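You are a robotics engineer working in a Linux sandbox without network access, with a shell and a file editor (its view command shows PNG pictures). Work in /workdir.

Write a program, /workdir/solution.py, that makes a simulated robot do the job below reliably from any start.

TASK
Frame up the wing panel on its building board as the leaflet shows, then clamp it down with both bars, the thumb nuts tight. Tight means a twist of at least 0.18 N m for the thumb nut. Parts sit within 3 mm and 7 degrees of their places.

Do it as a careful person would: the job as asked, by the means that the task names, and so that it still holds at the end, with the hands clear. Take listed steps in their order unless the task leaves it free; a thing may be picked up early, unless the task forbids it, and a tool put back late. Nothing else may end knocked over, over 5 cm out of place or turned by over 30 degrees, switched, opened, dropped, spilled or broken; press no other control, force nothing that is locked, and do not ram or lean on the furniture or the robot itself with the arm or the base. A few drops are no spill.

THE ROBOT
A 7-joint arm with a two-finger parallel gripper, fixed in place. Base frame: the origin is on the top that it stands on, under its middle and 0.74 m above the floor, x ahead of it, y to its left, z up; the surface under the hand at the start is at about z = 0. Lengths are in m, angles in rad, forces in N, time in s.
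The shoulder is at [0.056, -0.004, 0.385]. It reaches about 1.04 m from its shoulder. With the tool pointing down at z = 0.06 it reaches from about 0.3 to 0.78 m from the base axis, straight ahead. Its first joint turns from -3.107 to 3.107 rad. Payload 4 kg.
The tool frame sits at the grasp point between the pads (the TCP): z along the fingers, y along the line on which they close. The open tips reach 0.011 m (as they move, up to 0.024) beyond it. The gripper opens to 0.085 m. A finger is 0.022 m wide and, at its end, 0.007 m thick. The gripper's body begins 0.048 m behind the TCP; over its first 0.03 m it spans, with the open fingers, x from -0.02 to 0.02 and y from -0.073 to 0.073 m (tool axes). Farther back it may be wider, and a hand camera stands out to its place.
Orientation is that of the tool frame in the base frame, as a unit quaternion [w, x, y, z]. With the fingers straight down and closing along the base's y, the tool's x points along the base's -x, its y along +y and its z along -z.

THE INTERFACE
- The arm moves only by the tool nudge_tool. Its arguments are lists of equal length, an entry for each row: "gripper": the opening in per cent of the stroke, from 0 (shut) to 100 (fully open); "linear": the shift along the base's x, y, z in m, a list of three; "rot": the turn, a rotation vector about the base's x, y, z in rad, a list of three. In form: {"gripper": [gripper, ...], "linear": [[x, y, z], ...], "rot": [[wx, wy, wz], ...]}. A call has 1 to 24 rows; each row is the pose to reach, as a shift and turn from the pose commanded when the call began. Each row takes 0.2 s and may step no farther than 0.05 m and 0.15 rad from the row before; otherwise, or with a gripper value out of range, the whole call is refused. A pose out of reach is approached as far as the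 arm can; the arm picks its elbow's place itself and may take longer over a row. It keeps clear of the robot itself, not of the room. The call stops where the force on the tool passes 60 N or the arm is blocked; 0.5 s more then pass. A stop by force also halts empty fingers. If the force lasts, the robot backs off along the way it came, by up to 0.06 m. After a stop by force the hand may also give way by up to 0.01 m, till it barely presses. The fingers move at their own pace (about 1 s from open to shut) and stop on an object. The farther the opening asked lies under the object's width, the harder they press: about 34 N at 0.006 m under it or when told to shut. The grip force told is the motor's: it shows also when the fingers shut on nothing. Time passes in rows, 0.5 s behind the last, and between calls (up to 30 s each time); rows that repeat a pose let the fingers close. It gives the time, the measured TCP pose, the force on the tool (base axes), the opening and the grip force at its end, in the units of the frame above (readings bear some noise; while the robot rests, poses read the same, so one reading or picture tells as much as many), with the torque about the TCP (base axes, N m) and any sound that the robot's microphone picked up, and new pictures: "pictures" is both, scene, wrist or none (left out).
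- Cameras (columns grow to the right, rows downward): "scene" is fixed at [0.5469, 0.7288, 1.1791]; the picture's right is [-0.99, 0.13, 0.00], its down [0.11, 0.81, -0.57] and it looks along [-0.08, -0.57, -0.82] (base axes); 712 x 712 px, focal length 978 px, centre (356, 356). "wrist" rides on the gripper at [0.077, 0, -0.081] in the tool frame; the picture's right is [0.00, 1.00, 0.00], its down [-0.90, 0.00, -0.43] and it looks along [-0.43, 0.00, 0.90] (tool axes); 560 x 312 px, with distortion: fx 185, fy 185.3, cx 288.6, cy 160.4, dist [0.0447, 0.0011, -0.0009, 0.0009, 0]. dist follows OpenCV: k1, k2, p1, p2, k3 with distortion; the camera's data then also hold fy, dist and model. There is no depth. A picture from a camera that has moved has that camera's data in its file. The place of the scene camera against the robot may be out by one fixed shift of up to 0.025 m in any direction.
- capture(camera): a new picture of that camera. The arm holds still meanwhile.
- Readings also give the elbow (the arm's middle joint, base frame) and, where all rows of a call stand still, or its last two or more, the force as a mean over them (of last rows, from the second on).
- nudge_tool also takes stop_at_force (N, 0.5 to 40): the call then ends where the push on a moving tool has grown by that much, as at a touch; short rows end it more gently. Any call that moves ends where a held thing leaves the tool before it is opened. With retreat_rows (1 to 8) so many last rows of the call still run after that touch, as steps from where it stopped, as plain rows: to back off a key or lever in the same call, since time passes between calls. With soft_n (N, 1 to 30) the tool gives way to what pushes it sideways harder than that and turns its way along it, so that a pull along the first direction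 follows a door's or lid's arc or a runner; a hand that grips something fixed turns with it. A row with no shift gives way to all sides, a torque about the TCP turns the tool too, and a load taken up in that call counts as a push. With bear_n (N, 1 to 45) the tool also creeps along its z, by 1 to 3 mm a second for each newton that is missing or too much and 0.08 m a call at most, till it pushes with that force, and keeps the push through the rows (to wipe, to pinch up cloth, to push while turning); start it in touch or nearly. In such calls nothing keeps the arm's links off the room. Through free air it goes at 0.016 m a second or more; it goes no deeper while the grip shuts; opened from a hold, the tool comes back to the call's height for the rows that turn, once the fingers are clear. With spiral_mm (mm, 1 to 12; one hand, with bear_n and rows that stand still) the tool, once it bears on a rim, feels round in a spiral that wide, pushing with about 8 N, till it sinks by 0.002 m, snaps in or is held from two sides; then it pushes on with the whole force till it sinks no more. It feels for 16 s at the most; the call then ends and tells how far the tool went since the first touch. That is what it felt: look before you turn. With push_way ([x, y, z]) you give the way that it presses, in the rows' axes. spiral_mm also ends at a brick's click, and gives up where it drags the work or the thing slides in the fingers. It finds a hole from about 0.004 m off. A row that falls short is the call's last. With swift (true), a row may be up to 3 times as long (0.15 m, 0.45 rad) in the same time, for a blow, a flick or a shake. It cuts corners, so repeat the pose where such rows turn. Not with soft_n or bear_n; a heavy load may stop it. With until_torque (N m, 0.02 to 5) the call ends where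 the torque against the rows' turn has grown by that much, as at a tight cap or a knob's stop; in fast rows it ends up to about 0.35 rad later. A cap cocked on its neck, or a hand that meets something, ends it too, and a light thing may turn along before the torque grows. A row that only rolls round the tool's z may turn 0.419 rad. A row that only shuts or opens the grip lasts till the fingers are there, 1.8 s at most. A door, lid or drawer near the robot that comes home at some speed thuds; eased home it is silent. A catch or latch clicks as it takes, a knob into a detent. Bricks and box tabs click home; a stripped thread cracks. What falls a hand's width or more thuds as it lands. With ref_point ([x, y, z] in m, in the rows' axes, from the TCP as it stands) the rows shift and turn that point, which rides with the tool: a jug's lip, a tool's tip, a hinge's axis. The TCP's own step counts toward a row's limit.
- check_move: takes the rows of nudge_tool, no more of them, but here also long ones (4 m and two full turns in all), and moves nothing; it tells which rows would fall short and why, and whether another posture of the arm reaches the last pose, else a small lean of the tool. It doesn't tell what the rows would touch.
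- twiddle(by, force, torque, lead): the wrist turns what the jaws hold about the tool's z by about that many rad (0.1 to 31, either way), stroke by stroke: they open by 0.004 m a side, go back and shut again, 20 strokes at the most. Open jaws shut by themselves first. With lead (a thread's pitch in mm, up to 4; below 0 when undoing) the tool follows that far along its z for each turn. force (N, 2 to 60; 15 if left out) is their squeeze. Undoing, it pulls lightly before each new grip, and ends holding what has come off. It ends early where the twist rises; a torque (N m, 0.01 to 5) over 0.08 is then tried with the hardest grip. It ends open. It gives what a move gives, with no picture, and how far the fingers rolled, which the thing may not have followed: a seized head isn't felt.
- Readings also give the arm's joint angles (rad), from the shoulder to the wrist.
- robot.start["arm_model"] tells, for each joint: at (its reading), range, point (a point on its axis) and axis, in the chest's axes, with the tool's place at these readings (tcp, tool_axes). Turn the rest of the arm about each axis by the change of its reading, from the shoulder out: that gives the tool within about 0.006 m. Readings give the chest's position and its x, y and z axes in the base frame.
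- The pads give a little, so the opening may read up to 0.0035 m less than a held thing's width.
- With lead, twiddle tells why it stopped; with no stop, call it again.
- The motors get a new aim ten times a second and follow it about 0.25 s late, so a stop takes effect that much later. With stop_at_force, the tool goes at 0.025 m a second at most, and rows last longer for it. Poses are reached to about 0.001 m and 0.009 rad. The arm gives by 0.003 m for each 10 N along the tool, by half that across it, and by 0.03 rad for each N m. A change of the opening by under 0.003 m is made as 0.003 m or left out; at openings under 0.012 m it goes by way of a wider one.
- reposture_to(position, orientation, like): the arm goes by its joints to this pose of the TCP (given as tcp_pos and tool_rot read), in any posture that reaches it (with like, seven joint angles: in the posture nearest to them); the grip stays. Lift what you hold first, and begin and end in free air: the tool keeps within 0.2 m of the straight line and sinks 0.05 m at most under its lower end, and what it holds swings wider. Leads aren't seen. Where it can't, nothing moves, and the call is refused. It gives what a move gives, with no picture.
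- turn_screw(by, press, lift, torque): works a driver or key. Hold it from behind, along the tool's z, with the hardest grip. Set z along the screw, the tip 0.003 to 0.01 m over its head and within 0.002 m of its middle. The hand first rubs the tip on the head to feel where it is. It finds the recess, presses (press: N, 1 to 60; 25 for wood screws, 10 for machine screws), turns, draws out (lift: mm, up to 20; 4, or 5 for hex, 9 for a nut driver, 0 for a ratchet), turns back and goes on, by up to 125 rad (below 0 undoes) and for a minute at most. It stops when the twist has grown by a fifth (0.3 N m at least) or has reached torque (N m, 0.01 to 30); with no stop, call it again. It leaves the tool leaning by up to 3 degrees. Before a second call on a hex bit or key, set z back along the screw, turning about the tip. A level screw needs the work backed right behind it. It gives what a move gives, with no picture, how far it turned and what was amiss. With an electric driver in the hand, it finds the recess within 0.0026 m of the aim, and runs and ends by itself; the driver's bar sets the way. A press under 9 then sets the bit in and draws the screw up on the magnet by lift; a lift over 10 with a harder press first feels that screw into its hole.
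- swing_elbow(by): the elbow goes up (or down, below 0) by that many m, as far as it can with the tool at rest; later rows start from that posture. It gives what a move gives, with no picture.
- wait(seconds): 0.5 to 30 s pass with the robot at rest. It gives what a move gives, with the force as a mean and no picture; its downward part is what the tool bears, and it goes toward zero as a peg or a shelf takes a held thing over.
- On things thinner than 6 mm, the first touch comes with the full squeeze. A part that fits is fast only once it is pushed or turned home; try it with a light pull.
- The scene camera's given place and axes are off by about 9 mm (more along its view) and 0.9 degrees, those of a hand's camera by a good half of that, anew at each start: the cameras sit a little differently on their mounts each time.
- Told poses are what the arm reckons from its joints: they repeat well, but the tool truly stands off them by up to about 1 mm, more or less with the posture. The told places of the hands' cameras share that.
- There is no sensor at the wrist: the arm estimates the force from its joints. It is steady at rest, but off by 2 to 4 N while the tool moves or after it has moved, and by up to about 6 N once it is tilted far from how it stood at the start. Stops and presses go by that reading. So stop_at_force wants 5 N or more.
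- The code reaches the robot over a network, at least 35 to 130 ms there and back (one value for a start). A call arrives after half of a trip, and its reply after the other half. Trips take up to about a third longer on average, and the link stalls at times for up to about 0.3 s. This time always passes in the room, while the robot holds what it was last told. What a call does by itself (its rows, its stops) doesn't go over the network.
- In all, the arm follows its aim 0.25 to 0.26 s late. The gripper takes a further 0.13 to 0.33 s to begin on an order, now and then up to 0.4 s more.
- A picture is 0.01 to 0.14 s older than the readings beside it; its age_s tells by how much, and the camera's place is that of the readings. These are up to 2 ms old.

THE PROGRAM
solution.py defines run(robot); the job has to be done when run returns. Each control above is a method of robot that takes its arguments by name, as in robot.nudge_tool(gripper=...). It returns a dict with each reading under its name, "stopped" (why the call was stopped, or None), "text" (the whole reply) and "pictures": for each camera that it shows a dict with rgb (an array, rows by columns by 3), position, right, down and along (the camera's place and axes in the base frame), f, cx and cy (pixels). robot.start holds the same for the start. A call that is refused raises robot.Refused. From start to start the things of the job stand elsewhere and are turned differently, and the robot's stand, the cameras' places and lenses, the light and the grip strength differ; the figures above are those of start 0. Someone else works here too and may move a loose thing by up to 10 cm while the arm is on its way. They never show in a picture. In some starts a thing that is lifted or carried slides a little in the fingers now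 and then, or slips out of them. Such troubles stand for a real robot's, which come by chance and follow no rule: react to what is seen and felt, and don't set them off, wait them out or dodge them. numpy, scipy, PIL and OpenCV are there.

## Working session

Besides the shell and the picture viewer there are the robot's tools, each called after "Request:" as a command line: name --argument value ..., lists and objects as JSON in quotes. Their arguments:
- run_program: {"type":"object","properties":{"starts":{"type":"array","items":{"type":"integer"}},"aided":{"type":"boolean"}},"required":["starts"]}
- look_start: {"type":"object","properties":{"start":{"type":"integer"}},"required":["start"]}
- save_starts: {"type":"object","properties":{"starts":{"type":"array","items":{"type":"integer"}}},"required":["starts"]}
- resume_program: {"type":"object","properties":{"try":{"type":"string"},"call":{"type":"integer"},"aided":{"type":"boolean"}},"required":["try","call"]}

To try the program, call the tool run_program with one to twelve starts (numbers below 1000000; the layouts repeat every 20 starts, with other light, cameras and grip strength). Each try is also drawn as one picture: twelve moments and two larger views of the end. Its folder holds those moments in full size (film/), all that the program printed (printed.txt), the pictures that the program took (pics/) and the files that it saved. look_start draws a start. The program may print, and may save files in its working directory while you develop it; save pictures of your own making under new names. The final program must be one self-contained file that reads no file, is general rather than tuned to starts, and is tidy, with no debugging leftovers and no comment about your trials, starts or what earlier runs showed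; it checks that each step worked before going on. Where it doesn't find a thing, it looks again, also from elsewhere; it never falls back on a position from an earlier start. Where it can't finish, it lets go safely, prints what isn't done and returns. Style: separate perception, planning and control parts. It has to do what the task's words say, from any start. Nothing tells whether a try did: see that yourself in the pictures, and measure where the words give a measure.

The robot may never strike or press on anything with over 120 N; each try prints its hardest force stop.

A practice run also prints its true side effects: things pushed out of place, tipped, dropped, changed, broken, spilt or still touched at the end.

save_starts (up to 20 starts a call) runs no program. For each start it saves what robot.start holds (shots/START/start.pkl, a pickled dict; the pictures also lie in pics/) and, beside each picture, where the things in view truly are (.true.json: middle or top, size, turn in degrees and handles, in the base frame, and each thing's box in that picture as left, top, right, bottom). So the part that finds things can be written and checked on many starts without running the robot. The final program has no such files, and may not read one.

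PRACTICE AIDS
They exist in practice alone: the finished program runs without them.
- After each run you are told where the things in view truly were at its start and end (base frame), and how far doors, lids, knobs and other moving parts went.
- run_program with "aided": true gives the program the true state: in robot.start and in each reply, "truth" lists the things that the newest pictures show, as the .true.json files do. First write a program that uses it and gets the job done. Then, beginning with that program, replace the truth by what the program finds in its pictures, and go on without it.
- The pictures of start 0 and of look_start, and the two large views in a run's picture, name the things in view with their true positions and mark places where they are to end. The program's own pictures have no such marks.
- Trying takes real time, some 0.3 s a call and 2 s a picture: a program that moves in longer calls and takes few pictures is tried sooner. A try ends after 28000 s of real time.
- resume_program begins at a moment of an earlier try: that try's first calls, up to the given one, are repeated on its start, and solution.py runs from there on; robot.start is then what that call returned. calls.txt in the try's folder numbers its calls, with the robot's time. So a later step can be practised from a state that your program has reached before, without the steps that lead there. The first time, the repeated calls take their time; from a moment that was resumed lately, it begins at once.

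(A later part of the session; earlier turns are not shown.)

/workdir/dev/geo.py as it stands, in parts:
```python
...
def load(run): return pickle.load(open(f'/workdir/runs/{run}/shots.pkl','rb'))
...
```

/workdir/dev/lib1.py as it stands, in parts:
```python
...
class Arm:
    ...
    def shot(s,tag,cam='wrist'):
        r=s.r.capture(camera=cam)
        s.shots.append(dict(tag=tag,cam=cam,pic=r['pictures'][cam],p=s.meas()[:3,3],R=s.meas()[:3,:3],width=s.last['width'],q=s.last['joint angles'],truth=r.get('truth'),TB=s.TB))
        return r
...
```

View /workdir/v/a.png

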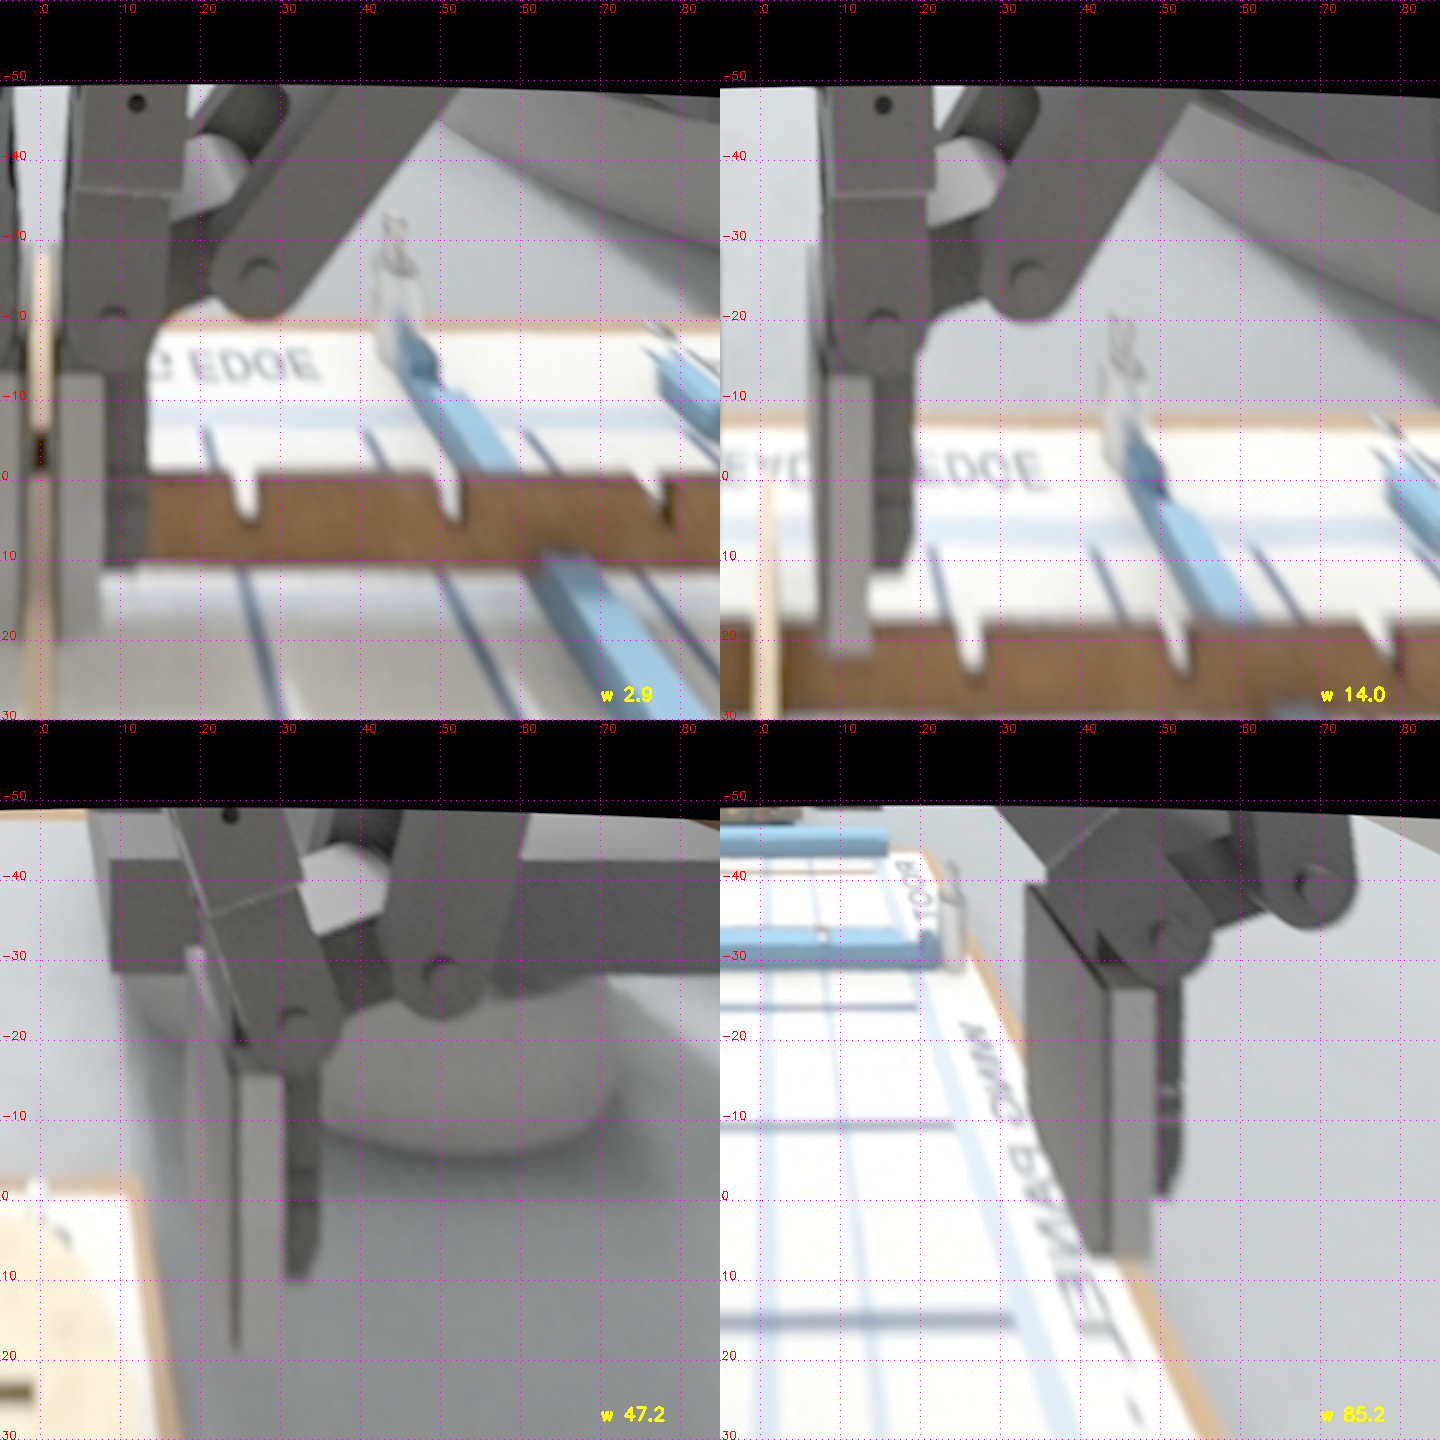

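```bash
mkdir -p /workdir/src; cd /workdir/src; cat > a_geometry.py <<'EOF'
"""Frames up the wing panel on its building board, then clamps it with two bars and thumb nuts.

Poses are 4x4 matrices in the board frame: x along the span toward the tip, y toward the trailing
edge, z up from the table. Outlines and sizes of the kit are written in millimetres.
"""
import itertools
from collections import namedtuple
from dataclasses import dataclass

import cv2
import numpy as np
from numpy.linalg import inv, norm
from scipy import ndimage
from scipy.optimize import least_squares
from scipy.spatial import ConvexHull
from scipy.spatial.transform import Rotation

MM = 0.001
DEG = np.pi / 180
X, Y, Z = np.eye(3)


class Trouble(Exception):
    """A step could not be done."""


# ======================================================================================
# Geometry
# ======================================================================================

def pose(shift=(0, 0, 0), turn=(0, 0, 0)):
    matrix = np.eye(4)
    matrix[:3, :3] = cv2.Rodrigues(np.array(turn, float))[0]
    matrix[:3, 3] = shift
    return matrix


def pose_from_axes(position, axes):
    left, _, right = np.linalg.svd(np.array(axes, float).T)
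    matrix = pose(position)
    matrix[:3, :3] = left @ right
    return matrix


def turn_of(matrix):
    return Rotation.from_matrix(matrix[:3, :3]).as_rotvec()


def twist_of(matrix):
    return np.r_[matrix[:3, 3], turn_of(matrix)]


def twisted(twist):
    return pose(twist[:3], twist[3:])


def apply(matrix, points):
    return np.asarray(points) @ matrix[:3, :3].T + matrix[:3, 3]


def raised(matrix, height):
    return pose(height * Z) @ matrix


def moved_to(matrix, position):
    return pose(position - matrix[:3, 3]) @ matrix


def unit(vectors):
    return vectors / (norm(vectors, axis=-1, keepdims=True) + 1e-12)


def wrapped(angle):
    return (angle + np.pi) % (2 * np.pi) - np.pi


def heading_of(vector):
    return np.arctan2(vector[1], vector[0])


class Prism:
    """A convex outline across one axis, drawn out along that axis from low to high."""

    def __init__(self, axis, low, high, outline):
        outline = np.array(outline, float)
        outline = outline[ConvexHull(outline).vertices] * MM
        lower, upper = (np.insert(outline, axis, level * MM, axis=1) for level in (low, high))
        step = np.roll(outline, -1, axis=0) - outline
        sides = np.insert(unit(step[:, ::-1] * (1, -1)), axis, 0, axis=1)
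        cap = np.eye(3)[axis]
        self.corners = np.vstack([lower, upper])
        self.normals = np.vstack([sides, -cap, cap])
        self.levels = (self.corners @ self.normals.T).max(axis=0)
        self.edges = []
        for i, side in enumerate(sides):
            j = (i + 1) % len(sides)
            self.edges += [(lower[i], lower[j], side, -cap), (upper[i], upper[j], side, cap),
                           (lower[j], upper[j], side, sides[j])]


def box(xs, ys, zs):
    return Prism(2, *zs, list(itertools.product(xs, ys)))


def cylinder(x, y, diameter, zs, sides=8):
    angles = (np.arange(sides) + 0.5) * 2 * np.pi / sides
    return Prism(2, *zs, (x, y) + diameter / 2 * np.c_[np.cos(angles), np.sin(angles)])


class Solids:
    """Placed prisms, stacked so that rays and gaps are worked out for all of them at once."""

    def __init__(self, placed):
        corners = max(len(prism.corners) for prism, _ in placed)
        faces = max(len(prism.levels) for prism, _ in placed)
        self.corners = np.array([np.resize(apply(at, prism.corners), (corners, 3))
                                 for prism, at in placed])
        self.normals = np.array([np.resize(prism.normals @ at[:3, :3].T, (faces, 3))
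                                 for prism, at in placed])
        self.levels = (self.corners @ self.normals.transpose(0, 2, 1)).max(axis=1)

    def entry(self, origin, rays, grow=0.0):
        """Where each ray enters each solid, as a share of the ray; infinite if it misses."""
        rate = self.normals @ rays.T
        rate[np.abs(rate) < 1e-12] = 1e-12
        share = (self.levels + grow - self.normals @ origin)[..., None] / rate
        enter = np.where(rate < 0, share, 0).max(axis=1)
        leave = np.where(rate > 0, share, np.inf).min(axis=1)
        return np.where(enter < leave, enter, np.inf)

    def gap(self, prisms, at):
        """A lower bound for the distance from these solids to the prisms placed at a pose."""
        gaps = []
        for prism in prisms:
            corners = apply(at, prism.corners)
            normals = prism.normals @ at[:3, :3].T
            ours = ((self.normals @ corners.T).min(axis=2) - self.levels).max(axis=1)
            theirs = (self.corners @ normals.T).min(axis=1) - (corners @ normals.T).max(axis=0)
            gaps.append(np.maximum(ours, theirs.max(axis=1)).min())
        return min(gaps)


def placed(prisms, at=np.eye(4)):
    return [(prism, at) for prism in prisms]


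EOF
cat > b_kit.py <<'EOF'
# ======================================================================================
# The kit and the hand
# ======================================================================================

class Kind:
    """A kind of part. Its frame is at its middle, with the axes that it has on the board.

    colour names the paint that shows it best and gives the range of its own tint; along is its
    long axis; symmetries are the turns that leave it as it is.
    """

    def __init__(self, name, prisms, colour, along, symmetries=()):
        self.name, self.prisms, self.along = name, prisms, along
        self.paint, *self.tint = colour
        self.across = 1 - along
        self.symmetries = [pose()] + [pose(turn=turn) for turn in symmetries]
        self.corners = np.vstack([prism.corners for prism in prisms])
        self.size = np.ptp(self.corners, axis=0)
        samples = []
        for start, end, face, other_face in (edge for prism in prisms for edge in prism.edges):
            count = int(np.clip(norm(end - start) / (3 * MM), 2, 40))
            samples += [(start + (end - start) * share, unit(end - start), face, other_face)
                        for share in (np.arange(count) + 1) / (count + 1)]
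        self.points, self.tangents, self.faces, self.other_faces = np.swapaxes(samples, 0, 1)


def spar_prisms(height):
    floor = -height / 2
    return [box((-193, 164), (-1.5, 1.5), (floor, -floor)),
            box((164, 193), (-1.5, 1.5), (floor, floor + 4)),
            box((170.5, 180.5), (-1.5, 1.5), (floor + 4, floor + 11))]


def strip_prisms(section):
    return [Prism(0, -177, 177, section)]


LIGHT_WOOD, DARK_WOOD = ("warm", 0.08, 0.45), ("warm", 0.4, 1.0)
RED, GOLD, GREEN = ("warm", 0.4, 1.0), ("warm", 0.45, 1.0), ("green", 0.1, 1.0)
HALF_TURNS = np.pi * np.eye(3)
RIB_PRISMS = [Prism(0, -1.5, 1.5, [
    (-51, -9.5), (51, -9.5), (51, -2), (34, 2.5), (19, 5.8), (3, 8.5), (-11, 9.5), (-21, 9.5),
    (-30, 8.6), (-38, 6.8), (-45, 4.3), (-51, 1)])]

MAIN_SPAR = Kind("main spar", spar_prisms(16), DARK_WOOD, 0)
REAR_SPAR = Kind("rear spar", spar_prisms(11), LIGHT_WOOD, 0)
TRAILING_EDGE = Kind("trailing edge", strip_prisms(
    [(-11, -3.5), (11, -3.5), (11, -2), (-11, 3.5)]), LIGHT_WOOD, 0)
LEADING_EDGE = Kind("leading edge", strip_prisms(
    [(3, -5.25), (3, 5.25), (0, 4.5), (-2.3, 2), (-3, -1), (-3, -5.25)]), LIGHT_WOOD, 0)
STRINGER = Kind("top stringer", [box((-177, 177), (-2.5, 2.5), (-3.5, 3.5))], RED, 0, HALF_TURNS)
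ROOT_RIB = Kind("root rib", RIB_PRISMS, DARK_WOOD, 1)
WING_RIB = Kind("wing rib", RIB_PRISMS, LIGHT_WOOD, 1)
TIP_BLOCK = Kind("tip block", [Prism(2, -5, 5, [
    (-18.5, 56), (-18.5, -56), (-2.3, -53.9), (9.5, -44.4), (16.4, -29.2), (18.6, -7.8),
    (17.6, 18.3), (11.5, 38.6), (-0.1, 50.9)])], LIGHT_WOOD, 1)
BAR = Kind("bar", [box((-7, 7), (-86, 86), (-4, 4))], GREEN, 1, HALF_TURNS)
NUT = Kind("thumb nut", [cylinder(0, 0, 25.5, (-7, 7), sides=16)], GOLD, 1, HALF_TURNS[:1])

RIB_STATIONS = np.arange(-187, 156, 38)
POST_STATIONS = (-130, 98)
PIN_Y, STUD_Y, STUD_TOP = -69, 85, 57

# The leaflet's steps, in their order: what goes in, and where its middle ends.
STEPS = [(kind, pose(np.array(middle) * MM)) for kind, middle in [
    (MAIN_SPAR, (-4, -21, 26)),
    (REAR_SPAR, (-4, 29, 23.5)),
    (TRAILING_EDGE, (-20, 62.2, 21.5)),
    *((ROOT_RIB, (x, 0, 27.5)) for x in RIB_STATIONS[:2]),
    *((WING_RIB, (x, 0, 27.5)) for x in RIB_STATIONS[2:]),
    (LEADING_EDGE, (-20, -54, 23.25)),
    (STRINGER, (-20, 0, 32.5)),
    (TIP_BLOCK, (179, 2.9, 27)),
    *((BAR, (x, 8, 41)) for x in POST_STATIONS),
    *((NUT, (x, STUD_Y, 52)) for x in POST_STATIONS)]]

BOARD_X, BOARD_Y, BOARD_TOP, BOARD_RIM = (-207, 208), (-84, 99), 12, 4
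# Lines printed on the plan, as (place, width).
RIB_LINES = [(x, 3) for x in RIB_STATIONS]
SPAN_LINES = [(-54, 6), (-21, 3), (0, 5), (29, 3), (62.2, 22)]
JIG_BLOCKS = [box((-205, -197.3), (-60, 75), (12, 25)),
              *(box((x - 4, x + 4), (-62.7, 78.6), (12, 23)) for x in POST_STATIONS),
              *(box((x, x + 8), (y - 5, y + 5), (12, 25))
                for x, y in ((157.3, -54), (157.3, 62), (189.3, -21), (189.3, 29)))]
POSTS = [cylinder(x, y, diameter, zs) for x in POST_STATIONS
         for y, top in ((PIN_Y, 50), (STUD_Y, STUD_TOP))
         for diameter, zs in ((12, (12, 37)), (6.5, (37, top)))]
BOARD_SLAB = box(BOARD_X, BOARD_Y, (0, BOARD_TOP))
BOARD_RIMS = [
    *(box((x, x + inward), BOARD_Y, (0, 12.1)) for x, inward in zip(BOARD_X, (4, -4))),
    *(box(BOARD_X, (y, y + inward), (0, 12.1)) for y, inward in zip(BOARD_Y, (4, -4)))]

STROKE = 85 * MM
WRIST_BEHIND_TCP = 0.3095
HAND_BODY = [box((-42, 42), (-45, 45), (-320, -75)), box((-62, -30), (-22, 22), (-100, -55)),
             box((40, 102), (-25, 25), (-120, -68)), box((0, 82), (-47, 47), (-165, -112))]
ROBOT_STAND = [box((-100, 122), (-132, 222), (55, 102)), cylinder(0, 50, 190, (0, 55)),
               cylinder(60, 0, 110, (100, 440)), cylinder(-60, 170, 90, (100, 1200))]


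def tip_reach(opening):
    """How far the fingertips reach beyond the TCP."""
    link = 57 * MM
    return np.sqrt(link ** 2 - (opening / 2 - 5 * MM) ** 2) - 34.5 * MM


def finger_prisms(opening):
    inner, tip = opening / 2 / MM, tip_reach(opening) / MM
    prisms = []
    for side in (1, -1):
        outlines = (
            (11, itertools.product((inner, inner + 7), (tip - 36, tip))),
            (7, itertools.product((inner + 7, inner + 13), (tip - 42, tip - 5))),
            (17, [(inner + 2.5, tip - 33), (inner + 14, tip - 33), (20, -90), (6, -90)]),
            (12, [(inner + 12, tip - 42), (inner + 30, tip - 40), (inner + 33, tip - 48),
                  (max(66, inner + 30), -66), (30, -90)]))
        prisms += [Prism(0, -half, half, np.array(list(outline)) * (side, 1))
                   for half, outline in outlines]
    return prisms


EOF
cat > c_perception.py <<'EOF'
# ======================================================================================
# Perception
# ======================================================================================

# A picture with the readings beside it: the tool's told pose, the joint angles and the opening.
Shot = namedtuple("Shot", "camera picture tool joints opening")


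def told_camera(picture):
    return pose_from_axes(picture["position"], [picture[key] for key in ("right", "down", "along")])


def project(picture, camera, points):
    """The pixels of points, and which of them are within the picture."""
    local = (points - camera[:3, 3]) @ camera[:3, :3]
    x, y = np.moveaxis(local[..., :2] / np.maximum(local[..., 2:], 1e-3), -1, 0)
    k1, k2, p1, p2, k3 = picture.get("dist", np.zeros(5))
    r2 = np.minimum(x * x + y * y, 9.0)
    radial = 1 + r2 * (k1 + r2 * (k2 + r2 * k3))
    column = picture["cx"] + picture["f"] * (x * radial + 2 * p1 * x * y + p2 * (r2 + 2 * x * x))
    row = picture["cy"] + picture.get("fy", picture["f"]) * (
        y * radial + p1 * (r2 + 2 * y * y) + 2 * p2 * x * y)
    height, width = picture["rgb"].shape[:2]
    within = (local[..., 2] > 0.02) & (column > 3) & (column < width - 4)
    return np.stack([column, row], axis=-1), within & (row > 3) & (row < height - 4)


def sample(image, pixels):
    return ndimage.map_coordinates(image, [pixels[..., 1], pixels[..., 0]], order=1, mode="nearest")


def ground_grid(middle, half_size, step):
    xs, ys = (centre + np.arange(-half, half, step) for centre, half in zip(middle, half_size))
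    return np.stack(np.broadcast_arrays(xs[None, :], ys[:, None], 0.0), axis=-1)


def rectify(image, pixels):
    return cv2.remap(image, pixels.astype(np.float32), None, cv2.INTER_LINEAR)


def peaks(profiles, offsets):
    """The place and height of each profile's top, and whether that lies clear of the ends."""
    rows = np.arange(len(profiles))
    best = profiles.argmax(axis=1)
    inner = np.clip(best, 1, len(offsets) - 2)
    before, top, after = (profiles[rows, inner + k] for k in (-1, 0, 1))
    shift = np.clip(0.5 * (before - after) / (before - 2 * top + after - 1e-12), -1, 1)
    return offsets[inner] + shift * (offsets[1] - offsets[0]), top, best == inner


def jacobian(function):
    """The derivative of a function of a small twist."""
    here = function(np.zeros(6))
    return np.stack([(function(1e-6 * axis) - here) / 1e-6 for axis in np.eye(6)], axis=-1)


def robust_step(slopes, misses, scale, noise, prior_miss, prior_spread):
    """The step that best removes the misses, with outliers discounted, and its information."""
    step = np.zeros(slopes.shape[1])
    for _ in range(8):
        weights = 1 / (1 + ((misses - slopes @ step) / scale) ** 2) ** 2 / noise ** 2
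        information = slopes.T @ (slopes * weights[:, None]) + np.diag(prior_spread ** -2.0)
        step = np.linalg.solve(information,
                               slopes.T @ (weights * misses) + prior_miss / prior_spread ** 2)
    return step, information


class Plan:
    """Finds the building board in a picture by what is printed on it."""

    Sighting = namedtuple("Sighting", "camera information matches")
    STEP = 3 * MM

    def __init__(self):
        marks = [(x, y, 1, 0, width) for x, width in RIB_LINES for y in range(-47, 48, 4)
                 if all(abs(y - line) > 4 for line, _ in SPAN_LINES)]
        marks += [(x, y, 0, 1, width) for y, width in SPAN_LINES for x in range(-183, 152, 4)
                  if abs(x - RIB_STATIONS).min() > 5 and min(abs(x - s) for s in POST_STATIONS) > 8]
        marks = np.array(marks, float)
        self.points = np.insert(marks[:, :2], 2, BOARD_TOP, axis=1) * MM
        self.across = np.insert(marks[:, 2:4], 2, 0, axis=1)
        self.half_widths = marks[:, 4] * MM / 2
        self.template, self.template_corner = self._draw()

    def _draw(self):
        """The board from above, as warmth and lightness."""
        corner = np.array([BOARD_X[0], BOARD_Y[0]]) - 9
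        image = np.zeros((BOARD_Y[1] + 9 - corner[1], BOARD_X[1] + 9 - corner[0], 2), np.float32)

        def fill(xs, ys, look):
            (left, top), (right, bottom) = np.round(np.c_[xs, ys] - corner).astype(int)
            image[top:bottom, left:right] = look

        image[:] = -0.05, 0.55
        fill(BOARD_X, BOARD_Y, (0.45, 0.55))
        inset = np.array([BOARD_RIM, -BOARD_RIM])
        fill(BOARD_X + inset, BOARD_Y + inset, (0, 1))
        for y, width in SPAN_LINES:
            fill((-197, 157), (y - width / 2, y + width / 2), (-0.13, 0.85))
        for x, width in RIB_LINES:
            fill((x - width / 2, x + width / 2), (-51, 51), (0.4 if x < -130 else -0.3, 0.45))
        for block in JIG_BLOCKS:
            low, high = block.corners.min(axis=0) / MM, block.corners.max(axis=0) / MM
            fill((low[0], high[0]), (low[1], high[1]), (-0.35, 0.6))
        shrink = MM / self.STEP
        small = cv2.resize(image, None, fx=shrink, fy=shrink, interpolation=cv2.INTER_AREA)
        return self._sharpened(small), (corner + 0.5 / shrink) * MM

    @staticmethod
    def _sharpened(image):
        band = cv2.GaussianBlur(image, (0, 0), 1.0) - cv2.GaussianBlur(image, (0, 0), 5.0)
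        return band * np.float32([1, 0.25])

    def _guesses(self, picture, camera, middle, radius, yaws, lifts):
        """The best matching camera poses, for a board turned by any of the yaws."""
        rgb = cv2.GaussianBlur(picture["rgb"].astype(np.float32), (0, 0), 0.8)
        light = rgb.mean(axis=2)
        looks = np.dstack([(rgb[..., 0] - rgb[..., 2]) / (rgb[..., 0] + rgb[..., 2] + 40),
                           light / np.percentile(light, 98)]).astype(np.float32)
        grid = ground_grid((0, 0), (radius + 0.23, radius + 0.11), self.STEP) + BOARD_TOP * MM * Z
        guesses = []
        for yaw, lift in itertools.product(yaws, lifts):
            frame = pose((*middle, lift), yaw * Z)
            pixels, _ = project(picture, inv(frame) @ camera, grid)
            scores = cv2.matchTemplate(self._sharpened(rectify(looks, pixels)), self.template,
                                       cv2.TM_CCORR)
            _, score, _, (column, row) = cv2.minMaxLoc(scores)
            board = frame @ pose((*(grid[row, column, :2] - self.template_corner), 0))
            guesses.append((score, inv(board) @ camera))
        return [guess for _, guess in sorted(guesses, key=lambda entry: -entry[0])[:4]]

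    def _measure(self, picture, camera, reach):
        """Which marks are seen, where, and the picture's direction across each."""
        red = picture["rgb"][..., 0] / np.float32(255)
        along = np.cross(self.across, Z)
        pixels, within = project(picture, camera, self.points)
        zoom = norm(project(picture, camera, self.points + MM * self.across)[0] - pixels, axis=1)
        offsets = np.linspace(-reach, reach, 41)

        def shade(place):
            line = self.points[:, None] + self.across[:, None] * (place[:, None] + offsets)[..., None]
            return sum(sample(red, project(picture, camera, line + k * MM * along[:, None])[0])
                       for k in (-1.2, 0, 1.2)) / 3

        margin = np.maximum(0.6, 0.8 / np.maximum(zoom, 0.2)) * MM
        sides = np.array([shade(side * (self.half_widths + margin))
                          - shade(side * (self.half_widths - margin)) for side in (1, -1)])
        depth = ndimage.gaussian_filter1d(sides.sum(axis=0), 0.4 * MM / np.ptp(offsets[:2]), axis=1)
        place, _, clear = peaks(depth, offsets)
        weak, strong = np.sort(sides[:, np.arange(len(depth)), depth.argmax(axis=1)], axis=0)
        seen = within & clear & (zoom > 0.4) & (weak > 0.03) & (weak > 0.55 * strong)
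        found = (self.points + self.across * place[:, None])[seen]
        pixels = project(picture, camera, found)[0]
        tangents = unit(project(picture, camera, found + MM * along[seen])[0] - pixels)
        return seen, pixels, tangents[:, ::-1] * (1, -1)

    def refine(self, picture, camera, reaches=(7, 4, 2, 1.5, 1.5)):
        """The camera's pose that puts the plan's lines on the picture's, or None."""
        for reach in reaches:
            seen, pixels, normals = self._measure(picture, camera, reach * MM)
            if seen.sum() < 60:
                return None

            def places(twist):
                shown = project(picture, camera @ twisted(twist), self.points[seen])[0]
                return ((shown - pixels) * normals).sum(axis=1)

            slopes, misses = jacobian(places), -places(np.zeros(6))
            step, information = robust_step(slopes, misses, 0.4 * reach, 0.4, np.zeros(6),
                                            np.full(6, 0.03))
            camera = camera @ twisted(step)
        good = np.abs(misses - slopes @ step) < 0.4
        if min((good & (self.across[seen, axis] > 0)).sum() for axis in (0, 1)) < 35:
            return None
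        return self.Sighting(camera, information, good.sum())

    def search(self, picture, camera, middle, radius, yaws, lifts=(0,)):
        """The best sighting of a board within a radius of the middle, or None."""
        sightings = [self.refine(picture, guess)
                     for guess in self._guesses(picture, camera, middle, radius, yaws, lifts)]
        return max(filter(None, sightings), key=lambda sighting: sighting.matches, default=None)

    def paper_colour(self, picture, camera):
        spots = np.array([(x + 19, y, BOARD_TOP) for x in RIB_STATIONS[:-1]
                          for y in (-40, -11, 14, 40)]) * MM
        pixels, within = project(picture, camera, spots)
        columns, rows = pixels[within].round().astype(int).T
        colours = picture["rgb"][rows, columns].astype(float)
        return colours[(colours.max(axis=1) < 250) & (colours.min(axis=1) > 100)]


class Calibration:
    """Where the board stands, how the hand's camera sits, and how far the joints read off."""

    # Spreads of the camera's mount, of the board's pose and of the joints' offsets.
    SPREAD = np.r_[[0.007] * 3, [0.01] * 3, 0.03, 0.03, 0.0005, 0.0003, 0.0003, 0.05, [0.0015] * 7]
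    SIGHTING_FLOOR = np.diag(np.r_[[0.0001] * 3, [0.0003] * 3] ** 2)

    def __init__(self, chain, board):
        self.chain, self.board = chain, board
        self.mount, self.offsets = np.eye(4), np.zeros(7)
        self.scene_camera = None
        self.white = {}

    def from_told(self, joints):
        """Takes told poses at about these joint angles to the board frame."""
        tool, slopes = self.chain.forward(joints)
        error = slopes @ self.offsets
        return inv(self.board) @ pose(tool[:3, 3] + error[:3], error[3:]) @ pose(-tool[:3, 3])

    def camera(self, shot):
        if shot.camera == "scene":
            return self.scene_camera
        return self.from_told(shot.joints) @ told_camera(shot.picture) @ self.mount

    def fit(self, sightings):
        """Fits itself to pairs of a wrist shot and a sighting; gives each pair's miss."""
        level = pose((*self.board[:2, 3], 0), heading_of(self.board[:3, 0]) * Z)
        weights = [np.linalg.cholesky(inv(inv(seen.information) + self.SIGHTING_FLOOR)).T
                   for _, seen in sightings]

        def misses(scaled):
            values = scaled * self.SPREAD
            self.mount, self.offsets = twisted(values[:6]), values[12:]
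            self.board = level @ twisted(values[6:12])
            return [twist_of(inv(seen.camera) @ self.camera(shot)) for shot, seen in sightings]

        def residuals(scaled):
            return np.concatenate([w @ miss for w, miss in zip(weights, misses(scaled))] + [scaled])

        best = least_squares(residuals, np.zeros(len(self.SPREAD)), diff_step=None).x
        best = least_squares(residuals, best, loss="soft_l1", f_scale=2.0).x
        return norm(np.array(misses(best))[:, :3], axis=1)


class View:
    """A calibrated picture, with the paints that make the parts stand out from their ground."""

    def __init__(self, shot, calibration):
        self.picture, self.camera = shot.picture, calibration.camera(shot)
        self.eye = self.camera[:3, 3]
        self.tool = calibration.from_told(shot.joints) @ shot.tool
        self.hand = placed(finger_prisms(shot.opening)
                           + (HAND_BODY if shot.camera == "scene" else []), self.tool)
        self.rgb = cv2.GaussianBlur(shot.picture["rgb"].astype(np.float32), (0, 0), 0.5)
        self.rgb /= calibration.white[shot.camera]
        self.paints = {name: self.tint(self.rgb, name, 0.5) for name in ("warm", "green")}

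    @staticmethod
    def tint(rgb, paint, damping):
        red, green, blue = np.moveaxis(rgb, -1, 0)
        if paint == "warm":
            return (red - blue) / (red + blue + damping)
        other = np.maximum(red, blue)
        return 1.5 * (green - other) / (green + other + damping)

    def project(self, points):
        return project(self.picture, self.camera, points)

    def mask(self, solids, grow):
        """The pixels that placed prisms cover, widened by some pixels."""
        covered = np.zeros(self.rgb.shape[:2], np.uint8)
        shares = np.linspace(0, 1, 9)[:, None, None]
        for prism, at in solids:
            starts, ends = (apply(at, [edge[k] for edge in prism.edges]) for k in (0, 1))
            points = starts + shares * (ends - starts)
            ahead = (points - self.eye) @ self.camera[:3, 2] > 0.01
            pixels = np.clip(self.project(points)[0], -2000, 2000).round().astype(np.int32)
            pieces = [pixels[k:k + 2][ahead[k:k + 2]] for k in range(8)]
            if np.ptp(prism.corners, axis=0).max() < 0.15:
                pieces = [pixels[ahead]]
            for piece in pieces:
                if len(piece) > 2:
                    cv2.fillConvexPoly(covered, cv2.convexHull(piece), 1)
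        return cv2.dilate(covered, np.ones((2 * grow + 1,) * 2, np.uint8)) > 0


EOF
cat > /workdir/dev/build.sh <<'EOF'
#!/bin/bash
cat /workdir/src/[a-z]_*.py > /workdir/dev/wing.py
EOF
chmod +x /workdir/dev/build.sh; cat > d_planning.py <<'EOF'
# ======================================================================================
# Planning
# ======================================================================================

class Chain:
    """The arm's kinematics, in the base frame."""

    def __init__(self, start):
        model, chest = start["arm_model"], np.array(start["chest position"])
        self.home = np.array(model["at"])
        self.points, self.axes = np.array(model["point"]) + chest, unit(np.array(model["axis"]))
        self.limits = np.array(model["range"])
        self.tool = pose_from_axes(model["tcp"] + chest, model["tool_axes"])
        self.shoulder = np.r_[self.points[0, :2], self.points[1, 2]]

    def forward(self, joints):
        """The tool's pose, and its motion for a turn of each joint."""
        link, points, axes = np.eye(4), [], []
        for point, axis, angle in zip(self.points, self.axes, joints - self.home):
            points.append(apply(link, point))
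            axes.append(link[:3, :3] @ axis)
            link = link @ pose(point, axis * angle) @ pose(-point)
        tool = link @ self.tool
        return tool, np.vstack([np.cross(axes, tool[:3, 3] - points).T, np.transpose(axes)])
EOF
/workdir/dev/build.sh; cd /workdir/dev; cat > t8.py <<'EOF'
import pickle,time,cal
from wing import *
np.set_printoptions(precision=3,suppress=True,linewidth=170)
P=Plan()
for i in range(20):
    s=pickle.load(open(f'/workdir/shots/{i}/start.pkl','rb')); TB=cal.Wof(i)@pose([0.0043,-0.1735,0]); o=[]
    for c in ('scene','wrist'):
        t=time.time(); pic=s['pictures'][c]; g=P.search(pic,told_camera(pic),(0.35,0),0.4,np.arange(0,360,4)*DEG)
        o.append(None if g is None else (int(g.matches),(1000*twist_of(inv(TB)@told_camera(pic)@inv(g.camera))).round().astype(int).tolist(),round(time.time()-t,1)))
    print(i,*o)
EOF
python t8.py
```

```text
0 (442, [12, -14, -26, -3, 1, 0], 1.2) (349, [15, -4, 13, -13, -7, -5], 1.2)
1 (440, [-14, 22, -27, 9, 16, -10], 1.3) (339, [7, 4, 4, 1, -1, 2], 1.3)
2 (439, [5, -10, -2, -2, -3, -4], 1.3) (377, [-1, 2, 3, 0, 3, 0], 1.3)
3 (432, [-23, 11, -11, -3, 10, 0], 1.3) (254, [7, -2, 0, 9, 0, -1], 1.2)
4 (431, [14, -2, -11, 7, -5, -3], 1.6) (266, [0, 0, -10, -6, -3, 1], 1.6)
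5 (391, [-6, 32, 1, 6, 3, 23], 1.6) (384, [2, 5, -5, 4, -2, 2], 1.5)
6 (431, [-19, 9, -4, -3, 3, -2], 1.5) (363, [-5, -2, -4, -9, 0, 3], 1.5)
7 (401, [-1, 10, 8, 8, 1, 16], 1.6) (323, [-4, -2, 3, -2, -1, -4], 1.5)
8 (440, [0, 19, -12, 8, -6, 2], 1.5) None
9 (424, [6, 5, 5, -12, -8, -2], 1.6) (275, [-9, 11, 0, 17, 5, 5], 1.6)
10 (442, [-2, 5, -4, -4, -7, 1], 1.5) (368, [4, -2, 0, 1, 0, 3], 1.5)
11 (434, [-15, -34, 2, -15, 2, -13], 1.5) (227, [5, 3, 3, 3, -8, 0], 1.5)
12 (441, [9, 13, -5, -9, -6, 2], 1.6) (388, [4, -1, -4, -11, -4, 4], 1.6)
13 (422, [-10, -18, 7, -15, 6, 8], 1.6) (365, [2, -1, 3, -8, 10, -8], 1.6)
14 (443, [22, 5, 8, 16, -4, -12], 1.5) (349, [1, 2, 2, -7, 0, 2], 1.5)
15 (434, [-21, -12, -4, 3, 9, 2], 1.7) (270, [-1, -4, 3, -5, 1, 4], 1.4)
16 (435, [-16, 19, 1, -1, -2, 5], 1.6) (187, [5, 0, 11, 4, -5, 0], 1.5)
17 (435, [51, 24, -12, 5, -17, -16], 1.6) (318, [5, -5, 5, -7, 0, 5], 1.5)
18 (392, [-19, 37, 1, 8, 4, -12], 1.5) (251, [8, -5, 10, 3, -7, -1], 1.4)
19 (441, [24, 28, 1, 6, -13, 7], 1.5) (303, [-2, -2, -2, -6, -2, -11], 1.5)
```

```bash
cd /workdir; ls; ls src dev runs | head -150; cat dev/build.sh; cat src/a_geometry.py
```

```text
dev
pics
runs
shots
solution.py
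src
start0
tri.py
v
dev:
__pycache__
ba1.py
base.py
build.sh
cal.py
cal004.pkl
cal006.pkl
e1.py
e2.py
e3.py
e4.py
e5.py
e6.py
e7.py
geo.py
kin.py
lib1.py
planfit.py
scn.pkl
scn.py
show.py
t1.py
t2.py
t3.py
t4.py
t5.py
t6.py
t7.py
t8.py
wing.py

runs:
002_start1
003_start7
004_start7
005_start6
006_start6
007_start6
008_start6
009_start6
010_start0
010_start1
010_start2
010_start3
010_start4
010_start5
011_start0
011_start10
011_start11
011_start12
011_start13
011_start14
011_start15
011_start16
011_start17
011_start7
011_start8
011_start9

src:
a_geometry.py
b_kit.py
c_perception.py
d_planning.py
#!/bin/bash
cat /workdir/src/[a-z]_*.py > /workdir/dev/wing.py
"""Frames up the wing panel on its building board, then clamps it with two bars and thumb nuts.

Poses are 4x4 matrices in the board frame: x along the span toward the tip, y toward the trailing
edge, z up from the table. Outlines and sizes of the kit are written in millimetres.
"""
import itertools
from collections import namedtuple
from dataclasses import dataclass

import cv2
import numpy as np
from numpy.linalg import inv, norm
from scipy import ndimage
from scipy.optimize import least_squares
from scipy.spatial import ConvexHull
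from scipy.spatial.transform import Rotation

MM = 0.001
DEG = np.pi / 180
X, Y, Z = np.eye(3)


class Trouble(Exception):
    """A step could not be done."""


# ======================================================================================
# Geometry
# ======================================================================================

def pose(shift=(0, 0, 0), turn=(0, 0, 0)):
    matrix = np.eye(4)
    matrix[:3, :3] = cv2.Rodrigues(np.array(turn, float))[0]
    matrix[:3, 3] = shift
    return matrix


def pose_from_axes(position, axes):
    left, _, right = np.linalg.svd(np.array(axes, float).T)
    matrix = pose(position)
    matrix[:3, :3] = left @ right
    return matrix


def turn_of(matrix):
    return Rotation.from_matrix(matrix[:3, :3]).as_rotvec()


def twist_of(matrix):
    return np.r_[matrix[:3, 3], turn_of(matrix)]


def twisted(twist):
    return pose(twist[:3], twist[3:])


def apply(matrix, points):
    return np.asarray(points) @ matrix[:3, :3].T + matrix[:3, 3]


def raised(matrix, height):
    return pose(height * Z) @ matrix


def moved_to(matrix, position):
    return pose(position - matrix[:3, 3]) @ matrix


def unit(vectors):
    return vectors / (norm(vectors, axis=-1, keepdims=True) + 1e-12)


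def wrapped(angle):
    return (angle + np.pi) % (2 * np.pi) - np.pi


def heading_of(vector):
    return np.arctan2(vector[1], vector[0])


class Prism:
    """A convex outline across one axis, drawn out along that axis from low to high."""

    def __init__(self, axis, low, high, outline):
        outline = np.array(outline, float)
        outline = outline[ConvexHull(outline).vertices] * MM
        lower, upper = (np.insert(outline, axis, level * MM, axis=1) for level in (low, high))
        step = np.roll(outline, -1, axis=0) - outline
        sides = np.insert(unit(step[:, ::-1] * (1, -1)), axis, 0, axis=1)
        cap = np.eye(3)[axis]
        self.corners = np.vstack([lower, upper])
        self.normals = np.vstack([sides, -cap, cap])
        self.levels = (self.corners @ self.normals.T).max(axis=0)
        self.edges = []
        for i, side in enumerate(sides):
            j = (i + 1) % len(sides)
            self.edges += [(lower[i], lower[j], side, -cap), (upper[i], upper[j], side, cap),
                           (lower[j], upper[j], side, sides[j])]


def box(xs, ys, zs):
    return Prism(2, *zs, list(itertools.product(xs, ys)))


def cylinder(x, y, diameter, zs, sides=8):
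    angles = (np.arange(sides) + 0.5) * 2 * np.pi / sides
    return Prism(2, *zs, (x, y) + diameter / 2 * np.c_[np.cos(angles), np.sin(angles)])


class Solids:
    """Placed prisms, stacked so that rays and gaps are worked out for all of them at once."""

    def __init__(self, placed):
        corners = max(len(prism.corners) for prism, _ in placed)
        faces = max(len(prism.levels) for prism, _ in placed)
        self.corners = np.array([np.resize(apply(at, prism.corners), (corners, 3))
                                 for prism, at in placed])
        self.normals = np.array([np.resize(prism.normals @ at[:3, :3].T, (faces, 3))
                                 for prism, at in placed])
        self.levels = (self.corners @ self.normals.transpose(0, 2, 1)).max(axis=1)

    def entry(self, origin, rays, grow=0.0):
        """Where each ray enters each solid, as a share of the ray; infinite if it misses."""
        rate = self.normals @ rays.T
        rate[np.abs(rate) < 1e-12] = 1e-12
        share = (self.levels + grow - self.normals @ origin)[..., None] / rate
        enter = np.where(rate < 0, share, 0).max(axis=1)
        leave = np.where(rate > 0, share, np.inf).min(axis=1)
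        return np.where(enter < leave, enter, np.inf)

    def gap(self, prisms, at):
        """A lower bound for the distance from these solids to the prisms placed at a pose."""
        gaps = []
        for prism in prisms:
            corners = apply(at, prism.corners)
            normals = prism.normals @ at[:3, :3].T
            ours = ((self.normals @ corners.T).min(axis=2) - self.levels).max(axis=1)
            theirs = (self.corners @ normals.T).min(axis=1) - (corners @ normals.T).max(axis=0)
            gaps.append(np.maximum(ours, theirs.max(axis=1)).min())
        return min(gaps)


def placed(prisms, at=np.eye(4)):
    return [(prism, at) for prism in prisms]
```

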